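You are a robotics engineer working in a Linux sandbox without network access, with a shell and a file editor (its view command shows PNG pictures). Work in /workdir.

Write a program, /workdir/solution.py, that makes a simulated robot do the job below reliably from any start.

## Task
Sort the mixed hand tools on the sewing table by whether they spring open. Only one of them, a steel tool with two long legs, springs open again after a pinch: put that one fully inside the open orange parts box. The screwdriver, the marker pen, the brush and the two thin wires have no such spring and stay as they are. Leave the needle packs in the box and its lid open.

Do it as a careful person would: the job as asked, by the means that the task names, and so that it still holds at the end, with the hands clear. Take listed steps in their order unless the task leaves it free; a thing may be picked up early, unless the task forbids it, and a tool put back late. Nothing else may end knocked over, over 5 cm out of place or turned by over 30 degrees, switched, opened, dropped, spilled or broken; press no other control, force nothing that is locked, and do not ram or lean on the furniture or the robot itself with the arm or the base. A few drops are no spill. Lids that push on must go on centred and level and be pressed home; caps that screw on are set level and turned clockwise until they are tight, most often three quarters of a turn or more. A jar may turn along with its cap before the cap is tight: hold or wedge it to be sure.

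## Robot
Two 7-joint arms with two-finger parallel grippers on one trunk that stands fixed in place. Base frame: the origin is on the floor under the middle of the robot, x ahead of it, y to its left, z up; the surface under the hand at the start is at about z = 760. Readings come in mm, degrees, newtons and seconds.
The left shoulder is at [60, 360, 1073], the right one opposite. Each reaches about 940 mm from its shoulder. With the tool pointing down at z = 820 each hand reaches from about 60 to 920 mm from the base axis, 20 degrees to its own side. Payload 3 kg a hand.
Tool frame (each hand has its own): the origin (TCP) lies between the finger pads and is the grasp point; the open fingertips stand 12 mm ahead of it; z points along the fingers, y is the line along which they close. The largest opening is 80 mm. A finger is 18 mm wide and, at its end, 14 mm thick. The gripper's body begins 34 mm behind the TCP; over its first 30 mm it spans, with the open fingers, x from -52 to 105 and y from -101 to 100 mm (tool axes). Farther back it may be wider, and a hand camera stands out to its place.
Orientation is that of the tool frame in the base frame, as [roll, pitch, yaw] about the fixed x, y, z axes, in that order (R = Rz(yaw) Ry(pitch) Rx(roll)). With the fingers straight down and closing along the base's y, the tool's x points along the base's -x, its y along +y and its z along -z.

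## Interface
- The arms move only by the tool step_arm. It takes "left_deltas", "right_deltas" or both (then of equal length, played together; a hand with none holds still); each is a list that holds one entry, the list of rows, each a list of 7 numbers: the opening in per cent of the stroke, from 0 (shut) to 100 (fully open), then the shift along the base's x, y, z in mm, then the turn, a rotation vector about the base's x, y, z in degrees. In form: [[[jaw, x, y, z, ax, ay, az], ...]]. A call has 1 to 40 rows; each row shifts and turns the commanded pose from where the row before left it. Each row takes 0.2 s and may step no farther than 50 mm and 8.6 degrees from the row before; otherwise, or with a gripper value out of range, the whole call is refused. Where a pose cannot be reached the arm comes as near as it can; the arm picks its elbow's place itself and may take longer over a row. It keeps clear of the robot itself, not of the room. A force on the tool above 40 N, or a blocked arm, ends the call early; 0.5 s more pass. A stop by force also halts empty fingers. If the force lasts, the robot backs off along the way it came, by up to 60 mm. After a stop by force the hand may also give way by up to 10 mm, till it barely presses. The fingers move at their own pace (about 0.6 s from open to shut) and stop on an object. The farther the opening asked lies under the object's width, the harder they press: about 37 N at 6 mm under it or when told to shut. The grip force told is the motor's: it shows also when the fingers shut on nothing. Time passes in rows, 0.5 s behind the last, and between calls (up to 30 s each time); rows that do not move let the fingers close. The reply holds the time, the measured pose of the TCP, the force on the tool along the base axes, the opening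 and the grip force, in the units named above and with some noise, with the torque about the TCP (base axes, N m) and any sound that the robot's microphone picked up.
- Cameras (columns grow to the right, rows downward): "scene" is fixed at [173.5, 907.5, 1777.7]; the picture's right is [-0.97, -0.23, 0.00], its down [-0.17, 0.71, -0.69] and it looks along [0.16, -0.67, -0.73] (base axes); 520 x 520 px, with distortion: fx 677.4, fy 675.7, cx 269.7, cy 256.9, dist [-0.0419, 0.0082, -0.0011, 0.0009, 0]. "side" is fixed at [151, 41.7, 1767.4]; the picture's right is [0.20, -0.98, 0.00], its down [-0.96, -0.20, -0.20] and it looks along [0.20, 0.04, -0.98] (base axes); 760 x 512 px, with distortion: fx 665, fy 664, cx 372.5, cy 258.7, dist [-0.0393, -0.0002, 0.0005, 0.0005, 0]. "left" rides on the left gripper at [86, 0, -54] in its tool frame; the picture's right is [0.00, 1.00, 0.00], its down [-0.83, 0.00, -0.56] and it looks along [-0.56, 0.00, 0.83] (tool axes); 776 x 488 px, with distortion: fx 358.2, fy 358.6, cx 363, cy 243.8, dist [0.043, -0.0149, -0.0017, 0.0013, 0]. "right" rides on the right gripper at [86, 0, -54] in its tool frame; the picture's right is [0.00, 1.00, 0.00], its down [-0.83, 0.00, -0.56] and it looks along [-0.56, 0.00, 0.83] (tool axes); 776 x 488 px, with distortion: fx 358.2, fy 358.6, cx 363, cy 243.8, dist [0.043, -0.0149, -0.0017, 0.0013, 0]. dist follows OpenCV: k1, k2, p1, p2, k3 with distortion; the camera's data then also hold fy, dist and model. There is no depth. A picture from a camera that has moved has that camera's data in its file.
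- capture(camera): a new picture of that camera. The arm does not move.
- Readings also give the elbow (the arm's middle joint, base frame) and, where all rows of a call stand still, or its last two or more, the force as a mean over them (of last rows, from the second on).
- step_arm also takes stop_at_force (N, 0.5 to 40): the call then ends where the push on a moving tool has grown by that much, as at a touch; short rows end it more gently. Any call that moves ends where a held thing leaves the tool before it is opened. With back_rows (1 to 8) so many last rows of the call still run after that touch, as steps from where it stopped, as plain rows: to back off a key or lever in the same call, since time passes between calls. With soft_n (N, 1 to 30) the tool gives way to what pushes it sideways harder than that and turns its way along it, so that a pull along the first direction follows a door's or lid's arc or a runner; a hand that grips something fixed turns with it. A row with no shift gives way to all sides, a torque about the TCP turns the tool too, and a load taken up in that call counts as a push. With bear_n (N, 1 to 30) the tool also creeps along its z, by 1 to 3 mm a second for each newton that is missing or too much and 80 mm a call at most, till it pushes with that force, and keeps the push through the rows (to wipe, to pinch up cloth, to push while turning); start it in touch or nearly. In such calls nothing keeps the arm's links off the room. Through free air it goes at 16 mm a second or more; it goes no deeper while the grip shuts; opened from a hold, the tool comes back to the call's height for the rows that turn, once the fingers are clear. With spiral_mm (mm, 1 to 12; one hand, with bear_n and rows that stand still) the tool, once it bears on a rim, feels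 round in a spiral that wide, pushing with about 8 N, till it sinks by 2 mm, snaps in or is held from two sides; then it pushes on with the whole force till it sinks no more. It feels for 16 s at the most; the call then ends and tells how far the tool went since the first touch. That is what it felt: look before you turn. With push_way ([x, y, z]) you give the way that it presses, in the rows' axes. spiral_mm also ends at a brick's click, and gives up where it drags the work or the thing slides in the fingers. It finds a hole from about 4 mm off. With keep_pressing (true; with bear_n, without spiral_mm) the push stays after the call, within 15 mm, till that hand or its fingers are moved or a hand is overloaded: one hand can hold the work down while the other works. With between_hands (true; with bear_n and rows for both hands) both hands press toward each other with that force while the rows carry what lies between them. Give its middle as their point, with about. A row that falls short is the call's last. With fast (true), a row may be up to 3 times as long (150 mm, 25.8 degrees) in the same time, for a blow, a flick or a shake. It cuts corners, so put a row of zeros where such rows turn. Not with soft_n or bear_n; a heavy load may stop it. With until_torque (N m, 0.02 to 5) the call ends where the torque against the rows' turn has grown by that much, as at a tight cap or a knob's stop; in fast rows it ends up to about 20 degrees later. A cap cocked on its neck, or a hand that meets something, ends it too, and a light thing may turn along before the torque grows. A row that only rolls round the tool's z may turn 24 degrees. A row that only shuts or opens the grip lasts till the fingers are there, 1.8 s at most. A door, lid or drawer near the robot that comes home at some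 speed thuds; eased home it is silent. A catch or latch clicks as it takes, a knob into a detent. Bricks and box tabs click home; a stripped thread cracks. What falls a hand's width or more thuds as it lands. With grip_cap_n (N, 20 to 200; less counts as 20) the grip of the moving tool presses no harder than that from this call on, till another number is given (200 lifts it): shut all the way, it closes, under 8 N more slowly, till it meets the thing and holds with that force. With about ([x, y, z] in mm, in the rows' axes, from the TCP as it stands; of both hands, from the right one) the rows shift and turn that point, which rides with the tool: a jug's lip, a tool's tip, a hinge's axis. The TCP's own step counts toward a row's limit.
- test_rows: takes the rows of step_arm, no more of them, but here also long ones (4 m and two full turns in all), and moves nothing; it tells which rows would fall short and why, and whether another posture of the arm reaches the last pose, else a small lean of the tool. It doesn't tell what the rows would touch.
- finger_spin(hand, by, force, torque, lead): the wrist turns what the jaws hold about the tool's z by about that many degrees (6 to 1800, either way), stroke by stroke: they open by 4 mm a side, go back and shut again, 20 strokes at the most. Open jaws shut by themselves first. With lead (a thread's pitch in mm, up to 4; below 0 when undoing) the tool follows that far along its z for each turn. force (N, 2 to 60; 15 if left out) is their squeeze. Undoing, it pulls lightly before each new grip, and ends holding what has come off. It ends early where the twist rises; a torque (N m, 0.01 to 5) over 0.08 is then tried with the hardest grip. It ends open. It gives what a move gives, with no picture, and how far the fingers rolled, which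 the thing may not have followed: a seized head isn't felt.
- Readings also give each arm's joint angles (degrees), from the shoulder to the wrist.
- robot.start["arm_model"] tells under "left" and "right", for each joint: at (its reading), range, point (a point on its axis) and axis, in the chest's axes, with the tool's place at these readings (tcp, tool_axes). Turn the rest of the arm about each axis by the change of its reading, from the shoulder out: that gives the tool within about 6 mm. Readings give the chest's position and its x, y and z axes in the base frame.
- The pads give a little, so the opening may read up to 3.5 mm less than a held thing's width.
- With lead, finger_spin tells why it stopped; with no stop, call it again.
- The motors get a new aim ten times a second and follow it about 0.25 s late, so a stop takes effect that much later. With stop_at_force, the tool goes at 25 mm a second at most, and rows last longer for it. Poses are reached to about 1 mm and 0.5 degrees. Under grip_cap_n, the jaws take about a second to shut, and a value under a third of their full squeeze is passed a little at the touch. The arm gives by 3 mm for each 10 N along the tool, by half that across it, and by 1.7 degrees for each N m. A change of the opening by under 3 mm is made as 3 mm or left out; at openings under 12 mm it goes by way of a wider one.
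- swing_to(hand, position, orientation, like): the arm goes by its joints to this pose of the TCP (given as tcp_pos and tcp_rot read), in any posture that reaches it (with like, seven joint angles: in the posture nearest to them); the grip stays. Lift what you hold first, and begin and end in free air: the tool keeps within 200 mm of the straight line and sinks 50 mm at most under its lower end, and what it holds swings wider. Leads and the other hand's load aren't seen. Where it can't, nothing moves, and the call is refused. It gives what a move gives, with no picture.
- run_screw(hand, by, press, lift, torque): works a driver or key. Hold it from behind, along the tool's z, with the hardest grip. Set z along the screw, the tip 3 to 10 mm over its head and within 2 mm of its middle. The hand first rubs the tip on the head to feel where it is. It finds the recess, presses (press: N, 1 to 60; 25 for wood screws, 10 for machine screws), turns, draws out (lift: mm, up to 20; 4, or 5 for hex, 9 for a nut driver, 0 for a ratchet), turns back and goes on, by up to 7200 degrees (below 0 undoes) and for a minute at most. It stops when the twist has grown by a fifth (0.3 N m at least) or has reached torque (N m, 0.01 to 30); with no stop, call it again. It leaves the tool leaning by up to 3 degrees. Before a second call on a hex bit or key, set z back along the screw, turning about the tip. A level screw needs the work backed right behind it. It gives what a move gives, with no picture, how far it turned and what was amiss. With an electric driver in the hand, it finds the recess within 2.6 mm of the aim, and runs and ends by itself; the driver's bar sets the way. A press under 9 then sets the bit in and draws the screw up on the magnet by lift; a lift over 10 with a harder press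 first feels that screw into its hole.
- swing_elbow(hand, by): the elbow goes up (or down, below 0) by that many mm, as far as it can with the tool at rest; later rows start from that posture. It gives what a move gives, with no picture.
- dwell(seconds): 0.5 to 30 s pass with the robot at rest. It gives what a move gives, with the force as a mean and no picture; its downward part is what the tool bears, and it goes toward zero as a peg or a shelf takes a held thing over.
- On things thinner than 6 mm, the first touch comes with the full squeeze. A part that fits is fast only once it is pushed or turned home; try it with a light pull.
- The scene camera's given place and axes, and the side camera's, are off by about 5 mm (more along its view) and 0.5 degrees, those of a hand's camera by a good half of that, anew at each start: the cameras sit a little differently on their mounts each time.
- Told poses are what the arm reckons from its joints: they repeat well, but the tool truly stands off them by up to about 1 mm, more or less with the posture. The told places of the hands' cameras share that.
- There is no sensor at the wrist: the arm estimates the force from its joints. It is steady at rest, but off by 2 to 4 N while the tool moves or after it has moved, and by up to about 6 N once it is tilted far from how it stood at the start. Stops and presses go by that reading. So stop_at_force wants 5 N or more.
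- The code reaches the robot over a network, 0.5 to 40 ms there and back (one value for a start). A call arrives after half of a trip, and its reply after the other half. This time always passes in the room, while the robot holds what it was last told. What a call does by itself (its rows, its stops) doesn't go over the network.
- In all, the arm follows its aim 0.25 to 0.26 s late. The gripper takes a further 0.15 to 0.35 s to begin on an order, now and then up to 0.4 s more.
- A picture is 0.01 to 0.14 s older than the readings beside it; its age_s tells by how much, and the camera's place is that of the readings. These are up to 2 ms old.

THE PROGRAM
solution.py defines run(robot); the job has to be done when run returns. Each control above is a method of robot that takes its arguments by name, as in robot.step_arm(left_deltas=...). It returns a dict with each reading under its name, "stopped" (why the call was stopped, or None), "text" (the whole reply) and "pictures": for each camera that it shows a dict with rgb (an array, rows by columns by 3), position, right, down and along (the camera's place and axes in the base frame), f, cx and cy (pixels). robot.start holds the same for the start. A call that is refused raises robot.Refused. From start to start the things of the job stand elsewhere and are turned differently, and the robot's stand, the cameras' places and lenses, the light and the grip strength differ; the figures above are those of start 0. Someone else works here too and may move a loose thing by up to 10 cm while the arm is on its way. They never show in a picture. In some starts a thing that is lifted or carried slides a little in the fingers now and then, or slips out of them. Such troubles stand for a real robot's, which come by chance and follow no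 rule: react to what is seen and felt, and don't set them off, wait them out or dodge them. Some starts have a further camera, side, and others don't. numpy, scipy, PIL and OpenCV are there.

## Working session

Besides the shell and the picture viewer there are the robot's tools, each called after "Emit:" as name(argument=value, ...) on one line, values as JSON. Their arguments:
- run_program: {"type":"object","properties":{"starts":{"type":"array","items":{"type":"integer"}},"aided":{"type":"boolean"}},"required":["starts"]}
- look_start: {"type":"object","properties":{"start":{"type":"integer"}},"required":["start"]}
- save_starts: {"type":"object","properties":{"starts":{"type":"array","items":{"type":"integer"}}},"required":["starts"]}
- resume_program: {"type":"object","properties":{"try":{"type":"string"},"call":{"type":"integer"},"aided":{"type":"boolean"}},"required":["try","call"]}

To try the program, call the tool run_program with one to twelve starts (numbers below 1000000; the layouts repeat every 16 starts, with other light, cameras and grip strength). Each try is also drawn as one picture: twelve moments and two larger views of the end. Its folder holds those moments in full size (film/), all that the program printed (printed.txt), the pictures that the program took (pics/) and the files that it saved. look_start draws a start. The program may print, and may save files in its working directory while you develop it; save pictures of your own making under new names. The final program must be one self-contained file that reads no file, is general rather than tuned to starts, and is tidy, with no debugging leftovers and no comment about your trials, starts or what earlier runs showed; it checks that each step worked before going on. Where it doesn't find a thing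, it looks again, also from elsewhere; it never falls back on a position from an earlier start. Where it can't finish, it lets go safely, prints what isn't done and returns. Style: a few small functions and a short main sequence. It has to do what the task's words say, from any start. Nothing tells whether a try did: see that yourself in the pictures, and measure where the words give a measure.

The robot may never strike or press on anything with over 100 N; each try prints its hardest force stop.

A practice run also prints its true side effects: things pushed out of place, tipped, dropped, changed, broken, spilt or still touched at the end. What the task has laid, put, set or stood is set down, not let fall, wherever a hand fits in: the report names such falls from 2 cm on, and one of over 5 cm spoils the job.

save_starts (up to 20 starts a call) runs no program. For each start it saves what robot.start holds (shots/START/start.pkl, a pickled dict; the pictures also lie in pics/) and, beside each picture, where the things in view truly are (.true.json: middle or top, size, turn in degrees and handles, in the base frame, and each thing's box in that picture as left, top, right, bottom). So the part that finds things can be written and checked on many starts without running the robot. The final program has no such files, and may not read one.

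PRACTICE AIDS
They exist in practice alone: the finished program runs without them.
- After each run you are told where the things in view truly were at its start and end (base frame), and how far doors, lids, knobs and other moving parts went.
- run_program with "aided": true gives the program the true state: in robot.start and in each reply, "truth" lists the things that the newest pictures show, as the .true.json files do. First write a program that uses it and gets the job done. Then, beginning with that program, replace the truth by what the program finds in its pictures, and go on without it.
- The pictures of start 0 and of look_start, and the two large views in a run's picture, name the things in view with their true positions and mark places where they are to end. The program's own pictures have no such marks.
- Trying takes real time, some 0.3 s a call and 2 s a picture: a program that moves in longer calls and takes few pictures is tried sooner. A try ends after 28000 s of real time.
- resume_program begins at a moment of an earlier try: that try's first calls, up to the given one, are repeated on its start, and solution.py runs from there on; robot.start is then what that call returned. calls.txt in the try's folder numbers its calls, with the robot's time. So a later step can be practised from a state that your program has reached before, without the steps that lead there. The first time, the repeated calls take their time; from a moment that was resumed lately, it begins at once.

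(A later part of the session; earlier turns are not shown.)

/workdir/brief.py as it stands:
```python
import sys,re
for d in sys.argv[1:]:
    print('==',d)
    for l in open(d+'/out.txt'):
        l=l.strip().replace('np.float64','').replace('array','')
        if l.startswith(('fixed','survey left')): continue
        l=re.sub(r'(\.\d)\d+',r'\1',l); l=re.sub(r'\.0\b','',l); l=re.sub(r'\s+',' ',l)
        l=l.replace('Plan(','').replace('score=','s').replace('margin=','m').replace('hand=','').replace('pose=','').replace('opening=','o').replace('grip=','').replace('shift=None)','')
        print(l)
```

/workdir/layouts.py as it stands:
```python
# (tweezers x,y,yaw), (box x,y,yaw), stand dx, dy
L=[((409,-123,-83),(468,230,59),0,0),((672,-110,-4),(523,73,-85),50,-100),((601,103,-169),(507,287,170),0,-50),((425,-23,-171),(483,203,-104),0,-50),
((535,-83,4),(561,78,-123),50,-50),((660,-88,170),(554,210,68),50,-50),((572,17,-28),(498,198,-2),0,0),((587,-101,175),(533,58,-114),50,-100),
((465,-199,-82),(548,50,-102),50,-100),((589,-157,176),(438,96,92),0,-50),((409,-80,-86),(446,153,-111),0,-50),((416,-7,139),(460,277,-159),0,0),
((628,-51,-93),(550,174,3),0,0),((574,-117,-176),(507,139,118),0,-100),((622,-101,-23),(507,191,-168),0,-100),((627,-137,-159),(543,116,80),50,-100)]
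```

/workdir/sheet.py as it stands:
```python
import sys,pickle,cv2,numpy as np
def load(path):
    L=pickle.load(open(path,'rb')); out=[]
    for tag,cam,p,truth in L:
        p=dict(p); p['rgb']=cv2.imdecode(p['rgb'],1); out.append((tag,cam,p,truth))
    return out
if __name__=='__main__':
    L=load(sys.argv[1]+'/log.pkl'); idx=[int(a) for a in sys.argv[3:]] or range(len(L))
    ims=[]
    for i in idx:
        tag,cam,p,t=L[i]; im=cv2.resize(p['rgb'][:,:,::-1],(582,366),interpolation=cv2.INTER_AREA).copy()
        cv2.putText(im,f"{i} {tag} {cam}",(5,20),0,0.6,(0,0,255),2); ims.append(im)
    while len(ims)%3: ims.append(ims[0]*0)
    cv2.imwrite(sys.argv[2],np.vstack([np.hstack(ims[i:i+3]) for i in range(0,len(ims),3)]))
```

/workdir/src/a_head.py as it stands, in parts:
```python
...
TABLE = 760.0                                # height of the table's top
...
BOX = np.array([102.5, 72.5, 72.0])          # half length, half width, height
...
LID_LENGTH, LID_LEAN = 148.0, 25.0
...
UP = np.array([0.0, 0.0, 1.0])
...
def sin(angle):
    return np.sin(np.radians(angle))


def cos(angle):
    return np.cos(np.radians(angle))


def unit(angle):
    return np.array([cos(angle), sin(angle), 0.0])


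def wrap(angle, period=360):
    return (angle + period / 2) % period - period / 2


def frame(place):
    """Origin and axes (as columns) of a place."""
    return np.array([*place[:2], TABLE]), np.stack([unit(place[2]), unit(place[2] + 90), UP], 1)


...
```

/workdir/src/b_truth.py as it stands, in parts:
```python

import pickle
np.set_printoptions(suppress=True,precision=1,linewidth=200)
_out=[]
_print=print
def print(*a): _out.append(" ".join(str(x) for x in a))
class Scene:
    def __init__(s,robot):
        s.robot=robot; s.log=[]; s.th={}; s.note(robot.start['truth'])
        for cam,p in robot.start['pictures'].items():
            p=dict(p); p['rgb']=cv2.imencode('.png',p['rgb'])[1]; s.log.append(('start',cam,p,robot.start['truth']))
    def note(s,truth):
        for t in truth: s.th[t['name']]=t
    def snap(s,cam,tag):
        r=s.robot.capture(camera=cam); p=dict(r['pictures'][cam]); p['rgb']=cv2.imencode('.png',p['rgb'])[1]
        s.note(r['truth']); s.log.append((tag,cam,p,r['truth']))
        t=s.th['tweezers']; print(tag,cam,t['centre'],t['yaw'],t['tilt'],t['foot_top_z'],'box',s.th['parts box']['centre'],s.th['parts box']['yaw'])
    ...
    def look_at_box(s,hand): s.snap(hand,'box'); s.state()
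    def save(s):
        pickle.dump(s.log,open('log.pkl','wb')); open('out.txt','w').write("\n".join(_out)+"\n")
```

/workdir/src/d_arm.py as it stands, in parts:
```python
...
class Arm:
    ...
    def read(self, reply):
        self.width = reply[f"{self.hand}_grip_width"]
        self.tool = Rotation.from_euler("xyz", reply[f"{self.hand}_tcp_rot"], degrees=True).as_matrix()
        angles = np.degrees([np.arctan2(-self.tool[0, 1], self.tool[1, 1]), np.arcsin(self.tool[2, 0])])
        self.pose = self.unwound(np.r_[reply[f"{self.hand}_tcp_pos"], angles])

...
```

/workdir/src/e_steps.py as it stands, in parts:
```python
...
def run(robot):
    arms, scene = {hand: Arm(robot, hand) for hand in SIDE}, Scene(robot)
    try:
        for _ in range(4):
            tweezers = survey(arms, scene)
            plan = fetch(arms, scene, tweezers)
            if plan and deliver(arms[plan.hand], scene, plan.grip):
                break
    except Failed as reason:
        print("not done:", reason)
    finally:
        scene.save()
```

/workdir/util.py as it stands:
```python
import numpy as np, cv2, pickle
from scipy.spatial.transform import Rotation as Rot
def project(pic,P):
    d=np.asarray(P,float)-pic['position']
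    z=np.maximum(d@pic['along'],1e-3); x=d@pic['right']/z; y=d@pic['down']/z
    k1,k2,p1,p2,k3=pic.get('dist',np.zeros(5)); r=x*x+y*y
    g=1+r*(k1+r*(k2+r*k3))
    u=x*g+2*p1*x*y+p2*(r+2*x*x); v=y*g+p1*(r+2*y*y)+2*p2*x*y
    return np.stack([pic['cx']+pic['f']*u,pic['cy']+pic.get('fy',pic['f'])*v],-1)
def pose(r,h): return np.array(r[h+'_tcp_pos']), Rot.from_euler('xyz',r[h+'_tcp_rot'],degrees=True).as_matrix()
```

View /workdir/runs/007_start33/film.png

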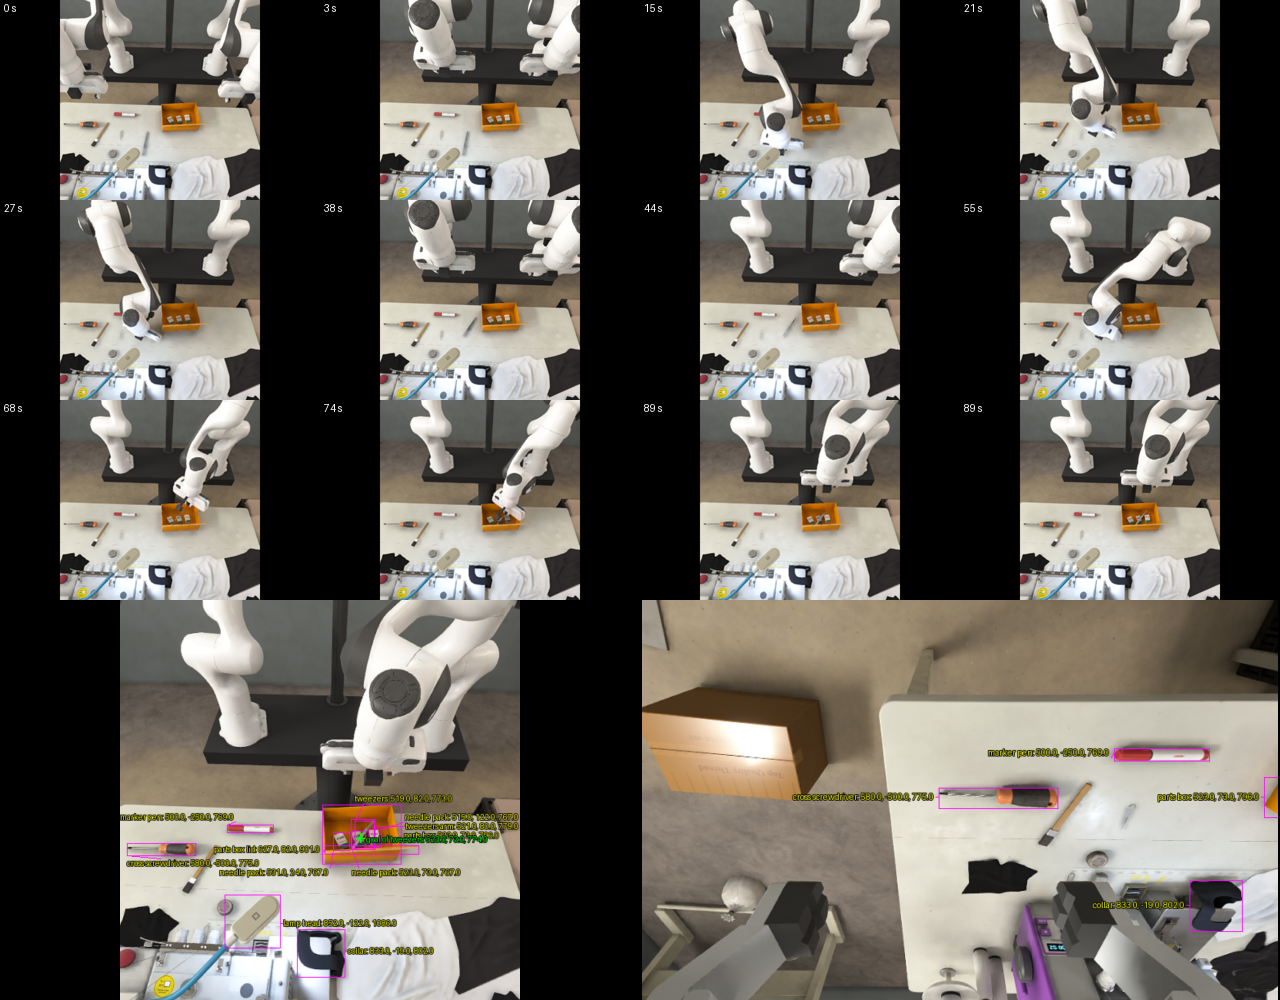

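```bash
cd /workdir; cat > src/z_dev.py <<'E'


# ---- development wrapper
import pickle as _pickle, traceback as _tb, time as _time, builtins as _b
np.set_printoptions(suppress=True,precision=1,linewidth=200)
_out=[]
def print(*a): _out.append(" ".join(str(x) for x in a))
class _Proxy:
    def __init__(s,robot):
        s._r=robot; s.start=robot.start; s.Refused=robot.Refused; s.log=[]; s.moves=[]; s.tag='start'; s.n=0
        for cam in robot.start['pictures']: s._keep(cam,robot.start)
    def _keep(s,cam,r):
        p=dict(r['pictures'][cam]); p['rgb']=cv2.imencode('.png',p['rgb'])[1]; s.log.append((s.tag,cam,p,r.get('truth')))
    def capture(s,camera):
        import sys
        f=sys._getframe(1); s.tag=f.f_locals.get('tag') or f.f_back.f_code.co_name
        r=s._r.capture(camera=camera); s.n+=1; s._keep(camera,r); return r
    def step_arm(s,**k):
        r=s._r.step_arm(**k); s.n+=1; h='left' if 'left_deltas' in k else 'right'
        s.moves.append((s.n,k,{a:b for a,b in r.items() if a!='pictures'}))
        if r['stopped'] and 'stop_at_force' not in k: print('STOP',s.n,h,r['stopped'],r[h+'_tcp_pos'],r[h+'_tcp_rot'],'F',r[h+'_ft_force'],'J',r[h+'_joint angles'],'w',r[h+'_grip_width'])
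        return r
    def __getattr__(s,n): return getattr(s._r,n)
_run=run
def run(robot):
    p=_Proxy(robot); t=_time.process_time()
    try: _run(p)
    except Exception: print(_tb.format_exc()); _b.print('CRASH')
    finally:
        print('cpu',_time.process_time()-t)
        _pickle.dump(p.log,open('log.pkl','wb')); _pickle.dump(p.moves,open('moves.pkl','wb')); open('out.txt','w').write("\n".join(_out)+"\n")
E
python - <<'E'
s=open('/workdir/src/b_truth.py').read()
s=s.replace('''import pickle
np.set_printoptions(suppress=True,precision=1,linewidth=200)
_out=[]
_print=print
def print(*a): _out.append(" ".join(str(x) for x in a))
''','')
s=s.replace('''
        for cam,p in robot.start['pictures'].items():
            p=dict(p); p['rgb']=cv2.imencode('.png',p['rgb'])[1]; s.log.append(('start',cam,p,robot.start['truth']))''','')
s=s.replace("; p=dict(r['pictures'][cam]); p['rgb']=cv2.imencode('.png',p['rgb'])[1]","").replace("; s.log.append((tag,cam,p,r['truth']))","")
s=s[:s.index('    def save')]
open('/workdir/src/b_truth.py','w').write(s)
s=open('/workdir/src/e_steps.py').read()
s=s.replace('''    finally:
        scene.save()
''','')
open('/workdir/src/e_steps.py','w').write(s)
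E
cat > mk.sh <<'E'
#!/bin/bash
# usage: mk.sh aided|dev|final
cd /workdir
case $1 in
 aided) cat src/a_head.py src/b_truth.py src/c_plan.py src/d_arm.py src/e_steps.py src/z_dev.py > solution.py;;
 dev) cat src/a_head.py src/b_vision.py src/c_plan.py src/d_arm.py src/e_steps.py src/z_dev.py > solution.py;;
 final) cat src/a_head.py src/b_vision.py src/c_plan.py src/d_arm.py src/e_steps.py > solution.py;;
esac
python -c "import solution"
E
chmod +x mk.sh; ./mk.sh aided; python sheet.py runs/007_start33 v/a.png 9 10 11 12 13 14 19 20 21 22 23 24; python sheet.py runs/007_start35 v/b.png 8 9 10 11 12 15 16 17 18 19 20
```

```text
(no output)
```

Emit:
run_program(starts=[33,46], aided=true)

```text
start 33: the program ran to its end; ended at 48 s after 28 calls; force stops 1, the hardest at 40 N; side effects: none; picture: runs/008_start33/film.png
truly, at the start (base frame, mm): tweezers middle [672.0, -110.0, 764.0], turned -4.0 degrees; parts box middle [523.0, 73.0, 796.0], turned -85.0 degrees; parts box lid middle [627.0, 82.0, 901.0], turned to 115.0 degrees (shut 0.0, open 115.0); lower looper tension knob middle [858.0, -295.0, 937.0], turned to 0.0 degrees (shut -120.0, open 120.0); machine thread middle [908.0, -385.0, 1065.0]; upper looper tension knob middle [858.0, -263.0, 937.0], turned to 0.0 degrees (shut -120.0, open 120.0); right needle tension knob middle [858.0, -231.0, 937.0], turned to 0.0 degrees (shut -120.0, open 120.0); lamp head middle [852.0, -122.0, 1086.0], turned to 0.0 degrees (shut -50.0, open 50.0); needle magnet middle [904.0, -365.0, 988.0], turned -70.0 degrees; left needle tension knob middle [858.0, -199.0, 937.0], turned to 0.0 degrees (shut -120.0, open 120.0); machine thread middle [942.0, -357.0, 1065.0]; lint brush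 middle [630.0, -367.0, 763.0], turned -20.0 degrees; lamp neck middle [947.0, -232.0, 1052.0], turned to 0.0 degrees (shut -25.0, open 70.0); threading wire middle [631.0, -252.0, 762.0], turned -90.0 degrees; needle pack middle [515.0, 122.0, 767.0], turned -81.0 degrees; elastic roll middle [738.0, -276.0, 766.0], turned -90.0 degrees
truly, at the end (base frame, mm): tweezers middle [528.0, 84.0, 775.0], turned 138.0 degrees; parts box middle [523.0, 73.0, 796.0], turned -85.0 degrees; parts box lid middle [627.0, 82.0, 901.0], turned to 115.0 degrees (shut 0.0, open 115.0); tweezers arm middle [534.0, 87.0, 775.0], turned to -0.0 degrees (shut 0.0, open 4.0); needle pack middle [523.0, 73.0, 767.0], turned -73.0 degrees; needle pack middle [531.0, 24.0, 767.0], turned -65.0 degrees; needle pack middle [515.0, 122.0, 767.0], turned -81.0 degrees; lamp head middle [852.0, -122.0, 1086.0], turned to 0.0 degrees (shut -50.0, open 50.0); collar middle [833.0, -19.0, 802.0], its own corners [[818.0, 7.0, 761.0], [801.0, -64.0, 771.0], [868.0, -66.0, 826.0], [888.0, 24.0, 763.0]], 67% lying open
truly, parts that move: parts box lid turns from 0 (shut) to 115 (open) degrees: 115 at the start, 115 to 115 on the way, 115 at the end; lower looper tension knob turns from -120 (shut) to 120 (open) degrees: 0 at the start, 0 to 0 on the way, 0 at the end; upper looper tension knob turns from -120 (shut) to 120 (open) degrees: 0 at the start, 0 to 0 on the way, 0 at the end; right needle tension knob turns from -120 (shut) to 120 (open) degrees: 0 at the start, 0 to 0 on the way, 0 at the end; lamp head turns from -50 (shut) to 50 (open) degrees: 0 at the start, 0 to 0 on the way, 0 at the end; left needle tension knob turns from -120 (shut) to 120 (open) degrees: 0 at the start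, 0 to 0 on the way, 0 at the end; lamp neck turns from -25 (shut) to 70 (open) degrees: 0 at the start, 0 to 0 on the way, 0 at the end; tweezers arm turns from 0 (shut) to 4 (open) degrees: -0 at the start, -0 to 4.4 on the way, -0 at the end

start 46: the program ran to its end; ended at 89 s after 55 calls; force stops 1, the hardest at 40 N; side effects: none; picture: runs/008_start46/film.png
truly, at the start (base frame, mm): tweezers middle [622.0, -101.0, 764.0], turned -23.0 degrees; parts box middle [507.0, 191.0, 796.0], turned -168.0 degrees; lamp head middle [802.0, -122.0, 1086.0], turned to 0.0 degrees (shut -50.0, open 50.0); left needle tension knob middle [808.0, -199.0, 937.0], turned to 0.0 degrees (shut -120.0, open 120.0); parts box lid middle [528.0, 89.0, 901.0], turned to 115.0 degrees (shut 0.0, open 115.0); right needle tension knob middle [808.0, -231.0, 937.0], turned to 0.0 degrees (shut -120.0, open 120.0); upper looper tension knob middle [808.0, -263.0, 937.0], turned to 0.0 degrees (shut -120.0, open 120.0); lower looper tension knob middle [808.0, -295.0, 937.0], turned to 0.0 degrees (shut -120.0, open 120.0); tweezers arm middle [618.0, -105.0, 764.0], turned to -0.0 degrees (shut 0.0, open 4.0); threading wire middle [581.0, -252.0, 762.0], turned -90.0 degrees; needle pack middle [555.0, 204.0, 767.0], turned -164.0 degrees; marker pen middle [450.0, -250.0, 769.0], turned -90.0 degrees; needle pack middle [507.0, 191.0, 767.0], turned -156.0 degrees; needle bar middle [841.0, -116.0, 876.0], slid to 0.0 (shut 0.0, open 20.0); foot pressure screw middle [908.0, -110.0, 1006.0], turned to 0.0 degrees (shut -180.0, open 180.0); looper cover middle [817.0, -233.0, 845.0], turned to -0.0 degrees (shut 0.0, open 80.0)
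truly, at the end (base frame, mm): tweezers middle [523.0, 191.0, 773.0], turned 57.0 degrees; parts box middle [507.0, 191.0, 796.0], turned -168.0 degrees; parts box lid middle [528.0, 89.0, 901.0], turned to 115.0 degrees (shut 0.0, open 115.0); tweezers arm middle [522.0, 189.0, 779.0], turned to -0.0 degrees (shut 0.0, open 4.0); needle pack middle [507.0, 191.0, 767.0], turned -156.0 degrees; needle pack middle [555.0, 204.0, 767.0], turned -164.0 degrees; needle pack middle [459.0, 178.0, 767.0], turned -148.0 degrees; cross screwdriver middle [530.0, -500.0, 775.0], turned -90.0 degrees; lamp head middle [802.0, -122.0, 1086.0], turned to 0.0 degrees (shut -50.0, open 50.0); shirt front piece middle [815.0, 180.0, 763.0], its own corners [[691.0, 299.0, 763.0], [725.0, 68.0, 763.0], [981.0, 118.0, 761.0], [877.0, 272.0, 765.0]], 100% lying open; collar middle [783.0, -19.0, 802.0], its own corners [[768.0, 7.0, 761.0], [751.0, -64.0, 771.0], [818.0, -66.0, 826.0], [838.0, 25.0, 763.0]], 67% lying open
truly, parts that move: lamp head turns from -50 (shut) to 50 (open) degrees: 0 at the start, 0 to 0 on the way, 0 at the end; left needle tension knob turns from -120 (shut) to 120 (open) degrees: 0 at the start, 0 to 0 on the way, 0 at the end; parts box lid turns from 0 (shut) to 115 (open) degrees: 115 at the start, 115 to 115 on the way, 115 at the end; right needle tension knob turns from -120 (shut) to 120 (open) degrees: 0 at the start, 0 to 0 on the way, 0 at the end; upper looper tension knob turns from -120 (shut) to 120 (open) degrees: 0 at the start, 0 to 0 on the way, 0 at the end; lower looper tension knob turns from -120 (shut) to 120 (open) degrees: 0 at the start, 0 to 0 on the way, 0 at the end; tweezers arm turns from 0 (shut) to 4 (open) degrees: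 -0 at the start, -0 to 4.4 on the way, -0 at the end; needle bar slides from 0 (shut) to 20 (open) mm: 0 at the start, 0 to 0 on the way, 0 at the end
```

View /workdir/v/a.png

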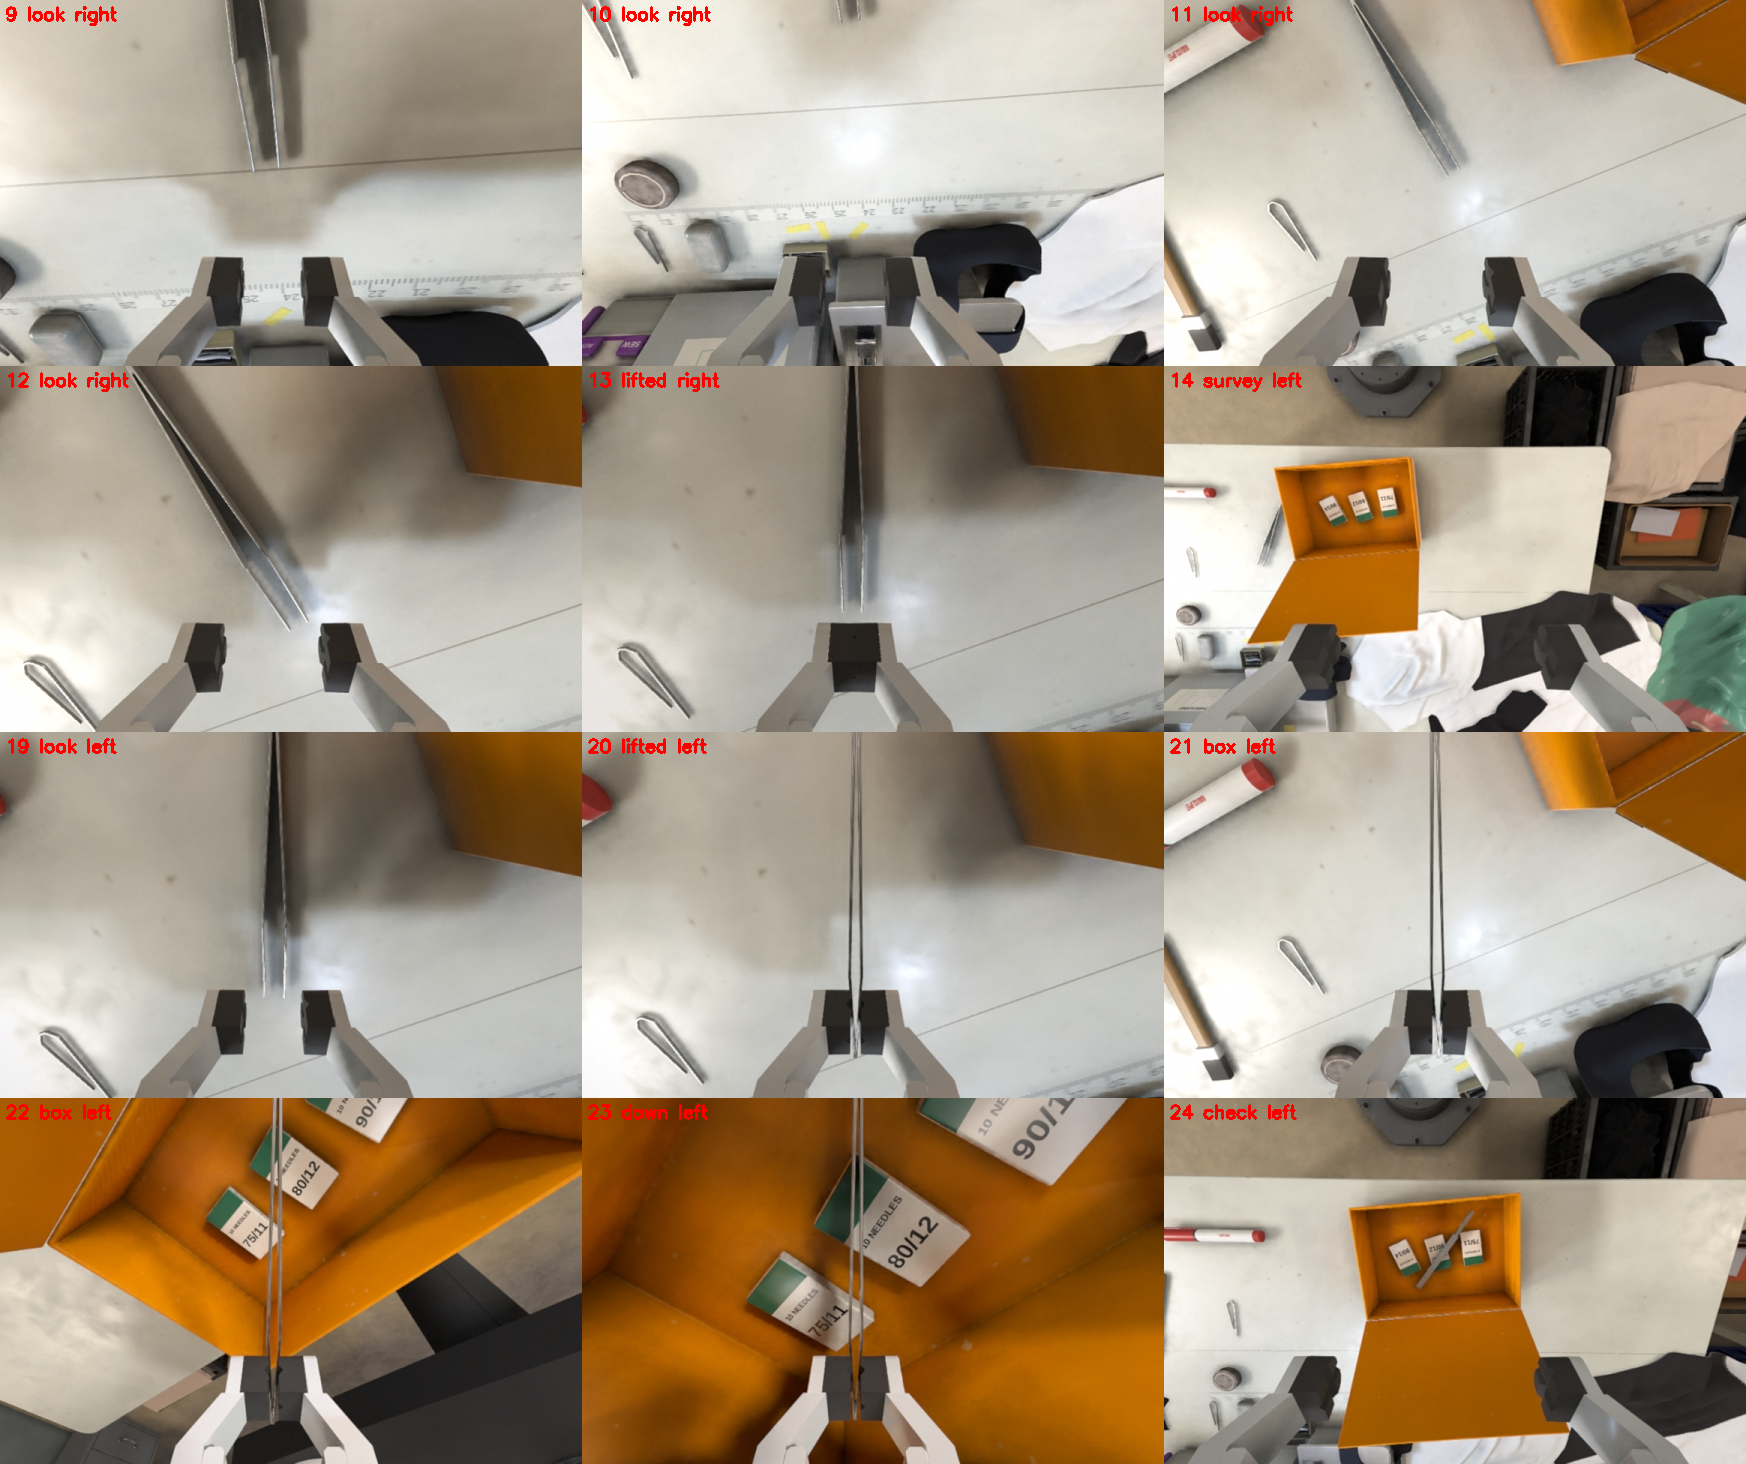

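```bash
cd /workdir; python brief.py runs/008_start33 runs/008_start46 | grep -v -E '^(plan|release)' | cut -c1-330 | uniq
```

```text
== runs/008_start33
survey right [672, -110, 764] -4 0 [760, 768] box [523, 73, 796] -85
look right [672, -110, 764] -4 0 [760, 768] box [523, 73, 796] -85
touch [0.9 0.1 0.2 0.4 0. ]
STOP 15 right stopped in row 1 (right hand): the force on the tool passed its limit at 40 N (the readings are from after the stop); the commanded pose is now the measured one [715.4, -114.6, 772.2] [-180, 0, 176.4] F [-1.8, 0.1, 1.1] J [16.8, 50.3, 4.4, 88.2, -5.2, 41.7, 27.1] w 3.6
width 3.6
lifted right [672, -111, 804] -6 1 [799, 809] box [523, 73, 796] -85
travel True 3.6
box right [527, 86, 884] 138 1 [879, 888] box [523, 73, 796] -85
down True [ 0.3 -0.2 0.9 -0.1 0.1]
down right [528, 86, 795] 138 1 [790, 799] box [523, 73, 796] -85
check right [528, 84, 775] 138 0 [771, 779] box [523, 73, 796] -85
cpu 3.2
== runs/008_start46
survey right [622, -101, 764] -23 0 [760, 768] box [507, 191, 796] -168
look right [622, -101, 764] -23 0 [760, 768] box [507, 191, 796] -168
look right [646, -54, 764] -50 0 [760, 768] box [507, 191, 796] -168
touch [ 0.2 0.4 0.1 -0.3 0.1]
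width 4.5
lifted right [636, -68, 802] -22 1 [797, 807] box [507, 191, 796] -168
STOP 25 right stopped in row 11 (right hand): the held thing left the tool; the commanded pose is now the measured one [632.8, 4.1, 980.4] [-179.9, -2.1, 179.9] F [0.2, -0.1, -0.1] J [32, 28.6, 0.2, 91.4, 1.1, 61.8, 31.7] w 0
travel False 0
survey right [595, -75, 762] -28 90 [755, 769] box [507, 191, 796] -168
look left [595, -75, 762] -28 90 [755, 769] box [507, 191, 796] -168
touch [ 1.1 -0.3 0.3 -0.3 -0.1]
STOP 42 left stopped in row 1 (left hand): the force on the tool passed its limit at 40 N (the readings are from after the stop); the commanded pose is now the measured one [632.3, -97.1, 772.7] [179.8, -0.1, 151.8] F [-1.3, 1.3, 0.5] J [29.7, 56.7, 12, 76.9, -13.8, 47.9, 17.4] w 14.8
width 2.8
lifted left [596, -76, 795] -29 90 [788, 802] box [507, 191, 796] -168
travel True 2.8
box left [522, 191, 876] 56 89 [869, 883] box [507, 191, 796] -168
down True [ 0.8 -0.3 0.3 0.2 -0.1]
down left [524, 191, 782] 57 90 [771, 794] box [507, 191, 796] -168
check left [523, 191, 773] 57 90 [765, 781] box [507, 191, 796] -168
cpu 7.6
```

```bash
cd /workdir; cat > data.py <<'E'
import glob,pickle,cv2,numpy as np,json,os
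from sheet import load
def runs(pat='runs/0*'):
    for d in sorted(glob.glob(pat)):
        if int(os.path.basename(d)[:3])<6 or not os.path.exists(d+'/log.pkl'): continue
        L=load(d+'/log.pkl'); th={}; out=[]
        for tag,cam,p,truth in L:
            for t in truth or []: th[t['name']]=t
            out.append((tag,cam,p,dict(th)))
        yield os.path.basename(d),out
def tw(th):
    t=th['tweezers']; a=np.radians(t['yaw']+90); k=2 if t['tilt']<45 else 0
    return np.array([t['centre'][0]-k*np.cos(a),t['centre'][1]-k*np.sin(a),t['yaw']])
def bx(th):
    b=th['parts box']; return np.array([*b['centre'][:2],b['yaw']])
E
cat > crops.py <<'E'
from data import *
from util import project
rows=[]
for name,L in runs('runs/00[67]*'):
    ims=[]; seen=set()
    for tag,cam,p,th in L:
        if tag in('survey','look') and (tag,cam) not in seen and len(ims)<3:
            seen.add((tag,cam)); x,y,a=tw(th); a=np.radians(a)
            u,v=np.meshgrid(np.arange(-95,95,1/1.5),np.arange(-30,30,1/1.5))
            P=np.stack([x+u*np.cos(a)-v*np.sin(a),y+u*np.sin(a)+v*np.cos(a),0*u+763],-1)
            m=project(p,P).astype(np.float32); im=cv2.remap(p['rgb'],m[...,0],m[...,1],cv2.INTER_CUBIC)[:,:,::-1].copy()
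            cv2.putText(im,name[9:]+' '+tag+' '+cam,(2,12),0,0.4,(0,0,255),1); ims.append(im)
    rows.append(np.hstack(ims))
cv2.imwrite('v/a.png',np.hstack([np.vstack(rows[:7]),np.vstack(rows[7:14])]))
E
python crops.py
```

```text
(no output)
```

View /workdir/v/a.png

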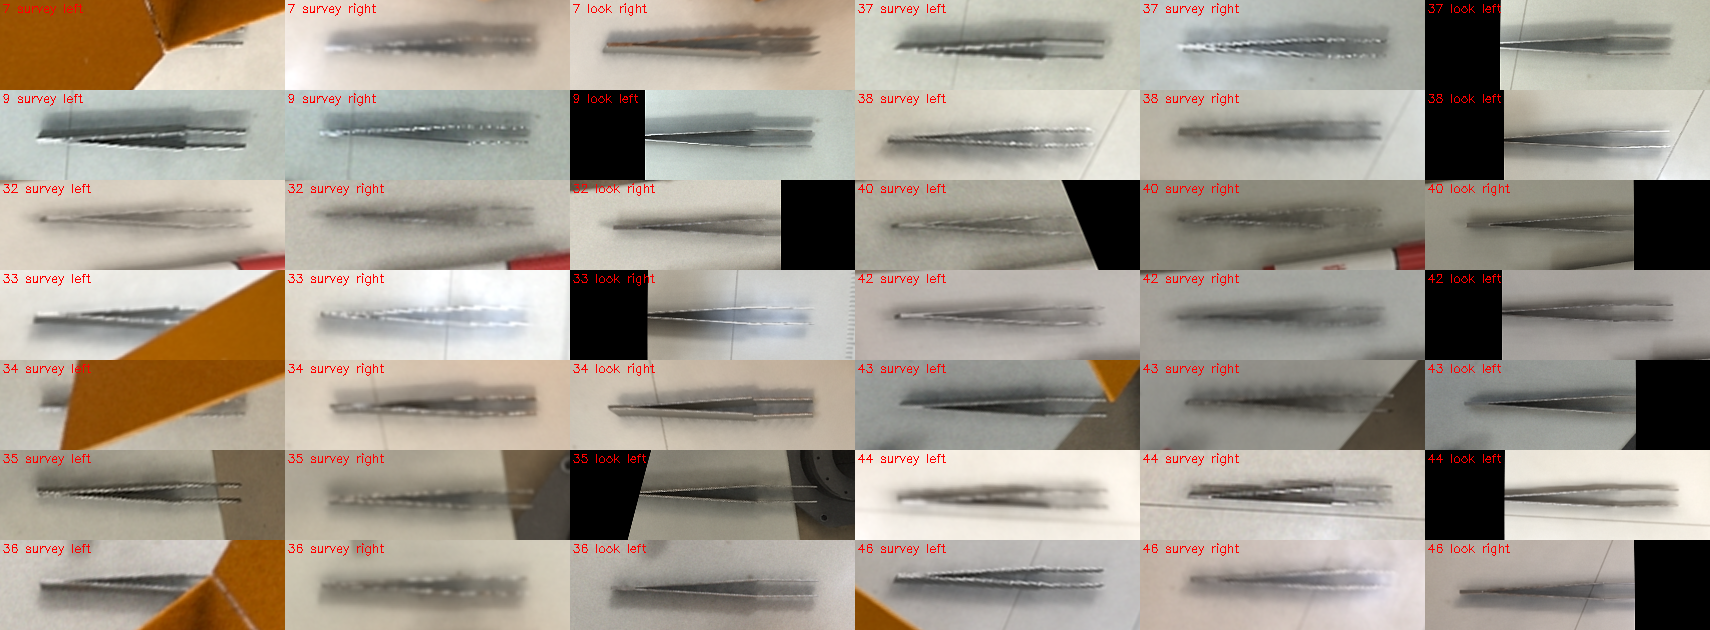

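Emit:
save_starts(starts=[100,101,102,103,104,105,106,107,108,109,110,111,112,113,114,115,116,117,118,119])

```text
shots/100: start.pkl, pics/000_scene.true.json, pics/000_right.true.json, pics/000_left.true.json, pics/000_side.true.json
shots/101: start.pkl, pics/000_scene.true.json, pics/000_right.true.json, pics/000_left.true.json, pics/000_side.true.json
shots/102: start.pkl, pics/000_scene.true.json, pics/000_right.true.json, pics/000_left.true.json, pics/000_side.true.json
shots/103: start.pkl, pics/000_scene.true.json, pics/000_right.true.json, pics/000_left.true.json, pics/000_side.true.json
shots/104: start.pkl, pics/000_scene.true.json, pics/000_right.true.json, pics/000_left.true.json, pics/000_side.true.json
shots/105: start.pkl, pics/000_scene.true.json, pics/000_right.true.json, pics/000_left.true.json, pics/000_side.true.json
shots/106: start.pkl, pics/000_scene.true.json, pics/000_right.true.json, pics/000_left.true.json, pics/000_side.true.json
shots/107: start.pkl, pics/000_scene.true.json, pics/000_right.true.json, pics/000_left.true.json, pics/000_side.true.json
shots/108: start.pkl, pics/000_scene.true.json, pics/000_right.true.json, pics/000_left.true.json, pics/000_side.true.json
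shots/109: start.pkl, pics/000_scene.true.json, pics/000_right.true.json, pics/000_left.true.json, pics/000_side.true.json
shots/110: start.pkl, pics/000_scene.true.json, pics/000_right.true.json, pics/000_left.true.json, pics/000_side.true.json
shots/111: start.pkl, pics/000_scene.true.json, pics/000_right.true.json, pics/000_left.true.json, pics/000_side.true.json
shots/112: start.pkl, pics/000_scene.true.json, pics/000_right.true.json, pics/000_left.true.json, pics/000_side.true.json
shots/113: start.pkl, pics/000_scene.true.json, pics/000_right.true.json, pics/000_left.true.json, pics/000_side.true.json
shots/114: start.pkl, pics/000_scene.true.json, pics/000_right.true.json, pics/000_left.true.json, pics/000_side.true.json
shots/115: start.pkl, pics/000_scene.true.json, pics/000_right.true.json, pics/000_left.true.json, pics/000_side.true.json
shots/116: start.pkl, pics/000_scene.true.json, pics/000_right.true.json, pics/000_left.true.json, pics/000_side.true.json
shots/117: start.pkl, pics/000_scene.true.json, pics/000_right.true.json, pics/000_left.true.json, pics/000_side.true.json
shots/118: start.pkl, pics/000_scene.true.json, pics/000_right.true.json, pics/000_left.true.json, pics/000_side.true.json
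shots/119: start.pkl, pics/000_scene.true.json, pics/000_right.true.json, pics/000_left.true.json, pics/000_side.true.json
```

```bash
cd /workdir; cat >> data.py <<'E'
def shots():
    for d in sorted(glob.glob('shots/*'),key=lambda d:int(d[6:])):
        s=pickle.load(open(d+'/start.pkl','rb')); th={}
        for f in glob.glob(d+'/pics/*.true.json'):
            j=json.load(open(f))
            for t in (j if isinstance(j,list) else j['things']): th[t['name']]=t
        yield d,[('start',cam,p,th) for cam,p in s['pictures'].items()]
E
python - <<'E'
from data import *
from util import project
from layouts import L as LL
out=[]
for d,L in shots():
    n=int(d[6:]); _,_,dx,dy=LL[n%16]; r=[]
    for tag,cam,p,th in L:
        u,v=np.meshgrid(np.arange(420,680,8)+dx,np.arange(-120,120,8)+dy); m=project(p,np.stack([u,v,0*u+760],-1)).round().astype(int).reshape(-1,2)
        h,w=p['rgb'].shape[:2]; ok=(m[:,0]>=0)&(m[:,0]<w)&(m[:,1]>=0)&(m[:,1]<h); c=p['rgb'][m[ok,1],m[ok,0]]
        r.append(f"{cam[:2]} {np.median(c.min(1)):.0f}/{(c.min(1)>250).mean():.1f}")
    out.append(f"{n}: "+' '.join(r))
print(' | '.join(out))
E
```

```text
0: sc 247/0.4 ri 197/0.0 le 254/0.8 si 236/0.3 | 1: sc 174/0.0 ri 192/0.0 le 1/0.0 si 163/0.0 | 2: sc 156/0.0 ri 181/0.0 le 0/0.0 si 160/0.0 | 3: sc 138/0.0 ri 154/0.0 le 198/0.0 si 102/0.0 | 4: sc 156/0.0 ri 197/0.0 le 1/0.0 si 117/0.0 | 5: sc 165/0.0 ri 169/0.0 le 194/0.0 si 129/0.0 | 6: sc 183/0.0 ri 217/0.0 le 198/0.0 si 194/0.0 | 7: sc 168/0.0 ri 177/0.0 le 0/0.0 si 118/0.0 | 8: sc 150/0.0 ri 186/0.0 le 114/0.0 si 160/0.0 | 9: sc 184/0.0 ri 177/0.0 le 189/0.0 si 157/0.0 | 10: sc 189/0.0 ri 192/0.0 le 0/0.0 si 183/0.0 | 11: sc 180/0.0 ri 171/0.0 le 0/0.0 si 177/0.0 | 12: sc 147/0.0 ri 154/0.0 le 156/0.0 si 155/0.0 | 13: sc 159/0.0 ri 157/0.0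 le 211/0.0 si 158/0.0 | 14: sc 164/0.0 ri 189/0.0 le 1/0.0 si 175/0.0 | 15: sc 169/0.0 ri 151/0.0 le 198/0.0 si 167/0.0 | 16: sc 188/0.0 ri 211/0.0 le 221/0.0 si 164/0.0 | 17: sc 191/0.0 ri 189/0.0 le 155/0.0 si 162/0.0 | 18: sc 178/0.0 ri 191/0.0 le 0/0.0 si 177/0.0 | 19: sc 220/0.0 ri 235/0.1 le 0/0.0 si 173/0.0 | 100: sc 136/0.0 ri 151/0.0 le 3/0.0 si 92/0.0 | 101: sc 165/0.0 ri 173/0.0 le 205/0.0 si 188/0.0 | 102: sc 161/0.0 ri 174/0.0 le 156/0.0 si 180/0.0 | 103: sc 160/0.0 ri 179/0.0 le 0/0.0 si 174/0.0 | 104: sc 157/0.0 ri 161/0.0 le 0/0.0 si 130/0.0 | 105: sc 156/0.0 ri 193/0.0 le 171/0.0 si 168/0.0 | 106: sc 177/0.0 ri 175/0.0 le 0/0.0 si 179/0.0 | 107: sc 187/0.0 ri 171/0.0 le 0/0.0 si 173/0.0 | 108: sc 200/0.0 ri 185/0.0 le 196/0.0 si 186/0.0 | 109: sc 172/0.0 ri 141/0.0 le 187/0.0 si 222/0.2 | 110: sc 205/0.0 ri 190/0.0 le 0/0.0 si 189/0.0 | 111: sc 142/0.0 ri 169/0.0 le 210/0.0 si 169/0.0 | 112: sc 189/0.0 ri 171/0.0 le 199/0.0 si 182/0.0 | 113: sc 202/0.0 ri 195/0.0 le 23/0.0 si 162/0.0 | 114: sc 171/0.0 ri 214/0.0 le 0/0.0 si 149/0.0 | 115: sc 187/0.0 ri 186/0.0 le 1/0.0 si 182/0.0 | 116: sc 164/0.0 ri 124/0.0 le 2/0.0 si 96/0.0 | 117: sc 211/0.0 ri 185/0.0 le 198/0.0 si 202/0.0 | 118: sc 177/0.0 ri 173/0.0 le 164/0.0 si 165/0.0 | 119: sc 166/0.0 ri 166/0.0 le 2/0.0 si 164/0.0
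```

```bash
cd /workdir; cat > src/b_vision.py <<'E'


# ---------------------------------------------------------------- seeing

def lens(picture):
    """Camera axes (as columns), camera matrix and distortion of a picture."""
    matrix = [[picture["f"], 0, picture["cx"]], [0, picture.get("fy", picture["f"]), picture["cy"]], [0, 0, 1]]
    turn = np.stack([picture[name] for name in ("right", "down", "along")], 1)
    return turn, np.array(matrix, float), np.array(picture.get("dist", np.zeros(5)), float)


def orange_outline(picture):
    """Sight lines to the outline of the largest orange patch, and that patch's share of the picture."""
    hue, saturation, value = cv2.split(cv2.cvtColor(cv2.blur(picture["rgb"], (3, 3)), cv2.COLOR_RGB2HSV))
    orange = ((hue >= 5) & (hue <= 32) & (saturation > 170) & (value > 25)).astype(np.uint8)
    outlines = cv2.findContours(cv2.morphologyEx(orange, cv2.MORPH_CLOSE, np.ones((7, 7))), cv2.RETR_EXTERNAL, cv2.CHAIN_APPROX_NONE)[0]
    pixels = max(outlines, key=cv2.contourArea, default=np.zeros((0, 1, 2)))[::4, 0].astype(float)
    pixels = pixels[((pixels > 3) & (pixels < np.subtract(orange.shape[::-1], 4))).all(1)]
    if len(pixels) < 40:
        return np.zeros((0, 3))
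    turn, matrix, dist = lens(picture)
    flat = cv2.undistortPoints(pixels[:, None], matrix, dist)[:, 0]
    return np.c_[flat, np.ones(len(flat))] @ turn.T


def box_miss(box, eye, lines):
    """How far sight lines from the eye pass from the box and its lid; below 0 where they hit."""
    origin, turn = frame(box)
    lean = turn @ Rotation.from_euler("x", -LID_LEAN, degrees=True).as_matrix()
    misses = []
    for middle, part, half in ((origin + UP * BOX[2] / 2, turn, BOX * (1, 1, 0.5)),
                               (origin + turn @ (BOX * (0, 1, 1)) + lean[:, 2] * LID_LENGTH / 2, lean, (BOX[0], 2, LID_LENGTH / 2))):
        normals = np.cross((lines @ part)[..., None, :], np.eye(3))
        beyond = abs(normals @ ((eye - middle) @ part)) - abs(normals) @ half
        misses.append((beyond / np.linalg.norm(normals, axis=-1)).max(-1))
    return np.minimum(*misses)


def fit_box(pictures, guess=None):
    """The place of the box that explains the orange outlines best, and the share of them that it explains."""
    views = [(picture["position"], orange_outline(picture)) for picture in pictures]
    views = [view for view in views if len(view[1])]
    if not views:
        return None, 0

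    def misses(box):
        return np.concatenate([box_miss(box, *view) for view in views])

    if guess is None:
        eye, lines = max(views, key=lambda view: len(view[1]))
        middle = np.median(eye + lines * (TABLE + BOX[2] - eye[2]) / lines[:, 2:], axis=0)
        seeds = [np.r_[(middle - 40 * unit(yaw + 90))[:2], yaw] for yaw in range(0, 360, 30)]
        seeds = [least_squares(misses, seed, loss="soft_l1", f_scale=5, max_nfev=25).x for seed in seeds]
    else:
        seeds = [guess]
    fits = [least_squares(lambda box: np.r_[misses(box), 0.3 * (box - seed)], seed, loss="cauchy", f_scale=2, max_nfev=25) for seed in seeds]
    best = min(fits, key=lambda fit: fit.cost).x
    return best, np.mean(abs(misses(best)) < 5)
E
cat > vis.py <<'E'
exec(open('/workdir/src/a_head.py').read()+open('/workdir/src/b_vision.py').read())
np.set_printoptions(suppress=True,precision=1,linewidth=200)
E
cat > t_box.py <<'E'
from vis import *
from data import *
import time
for name,L in runs():
    sv=[e for e in L if e[0]=='survey'][:2]; b=bx(sv[1][3]); t=time.time()
    f,q=fit_box([e[2] for e in sv]); d=f-b; d[2]=wrap(d[2]); s=f"{name[4:]} {d} {q:.2f} {time.time()-t:.1f}s"
    for e in L:
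        if e[0] in('box','check'):
            g,q=fit_box([e[2]],f)
            if g is None: s+=' | none'; continue
            d=g-bx(e[3]); d[2]=wrap(d[2]); s+=f" | {e[0]} {d} {q:.2f}"
    print(s)
E
python t_box.py
```

```text
start7 [ 0.3  2.7 -0.7] 0.76 0.8s | box [ 24.7 -10.8  -0.2] 0.45
start9 [-1.8  0.8 -0.2] 0.92 0.5s | box [-0.3  3.  -0. ] 0.79
start32 [-5.1  0.3 -0.3] 0.88 0.5s | box [-3.7 -2.9 -0.1] 0.40 | check [-5.4 -2.1 -0.1] 1.00
start33 [-1.5  3.4 -0.3] 0.78 0.7s | box [10.1  6.3 -5.2] 1.00 | box [ 2.9 -5.7  0.2] 0.72 | check [-0.2  2.2  0.1] 0.73
start34 [-1.4 -1.2  0.3] 1.00 0.7s | box [167.6  -0.6 -28. ] 1.00 | check [ 4.  -2.3 -1. ] 0.49
start35 [ 1.7 -0.8 -0.1] 0.94 0.7s | box [107.  184.8 -59.2] 1.00 | check [ 1.2 -0.3 -0.1] 0.90
start36 [ 2.   1.4 -0.5] 0.72 0.7s | box [3.7 1.8 0.5] 0.65 | check [1.3 0.4 0. ] 0.87
start37 [-4.1  1.1  0.8] 0.99 0.6s | box [ 0.1 -0.2  0.1] 0.84 | check [-3.4  0.7  0.6] 1.00
start38 [-1.1  2.6 -0.3] 1.00 0.5s | box [ 6.3  1.2 -0.3] 0.41 | check [-0.6  3.1 -0.3] 0.93
start40 [ 2.4  2.5 -0.2] 0.76 0.7s | box [ 2.8 -6.4 -0.5] 0.80 | check [-2.9 -0.7 -0.3] 0.91
start42 [ 0.7  0.4 -0.8] 0.88 0.6s | box [ 1.2  0.8 -0. ] 0.54 | check [ 0.4 -0.6 -0.1] 0.85
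start43 [-2.7  2.1  0.5] 0.94 0.6s | box [-3.9 -0.6  0. ] 0.45 | check [-1.4  0.1  0.7] 0.89
start44 [ 1.5  1.7 -0.4] 0.87 0.7s | box [-4.9 -7.8 -1.2] 0.38 | check [ 1.3  2.5 -0.6] 0.95
start46 [ 0.  -3.3 -0.8] 0.74 0.8s | box [-1.8 -2.8 -0.2] 0.41 | check [-1.4 -2.9 -0.5] 0.92
start33 [-1.4  3.6 -0.3] 0.78 0.8s | box [ 3.7 -3.5  0.4] 0.47 | check [-0.9  0.4  0.6] 0.92
start46 [ 0.1 -2.9 -0.8] 0.73 0.7s | box [-1.3 -3.  -0.1] 0.41 | check [-1.3 -2.6 -0.5] 0.92
```

```bash
cd /workdir; cat > t_box2.py <<'E'
from vis import *
from data import *
from util import project
ims=[]
for name,L in runs('runs/00[67]*'):
    n=name[9:]
    for k,e in enumerate(L):
        if (e[0]=='box' and n in('7','32','34','35','38','44','46')) or (e[0]=='survey' and e[1]=='right' and n in('7','36') ):
            p=e[2]; im=p['rgb'][:,:,::-1].copy(); b=bx(e[3]); lines=orange_outline(p); m=box_miss(b,p['position'],lines)
            for px,mm in zip(project(p,p['position']+lines*100),m):
                cv2.circle(im,tuple(px.round().astype(int)),2,(0,255,0) if abs(mm)<4 else (0,0,255) if mm>0 else (255,0,0),-1)
            cv2.putText(im,n,(5,25),0,0.8,(255,0,255),2); ims.append(cv2.resize(im,(520,327),interpolation=cv2.INTER_AREA))
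ims=ims[:9]
cv2.imwrite('v/a.png',np.vstack([np.hstack(ims[i:i+3]) for i in range(0,9,3)]))
E
python t_box2.py
```

```text
(no output)
```

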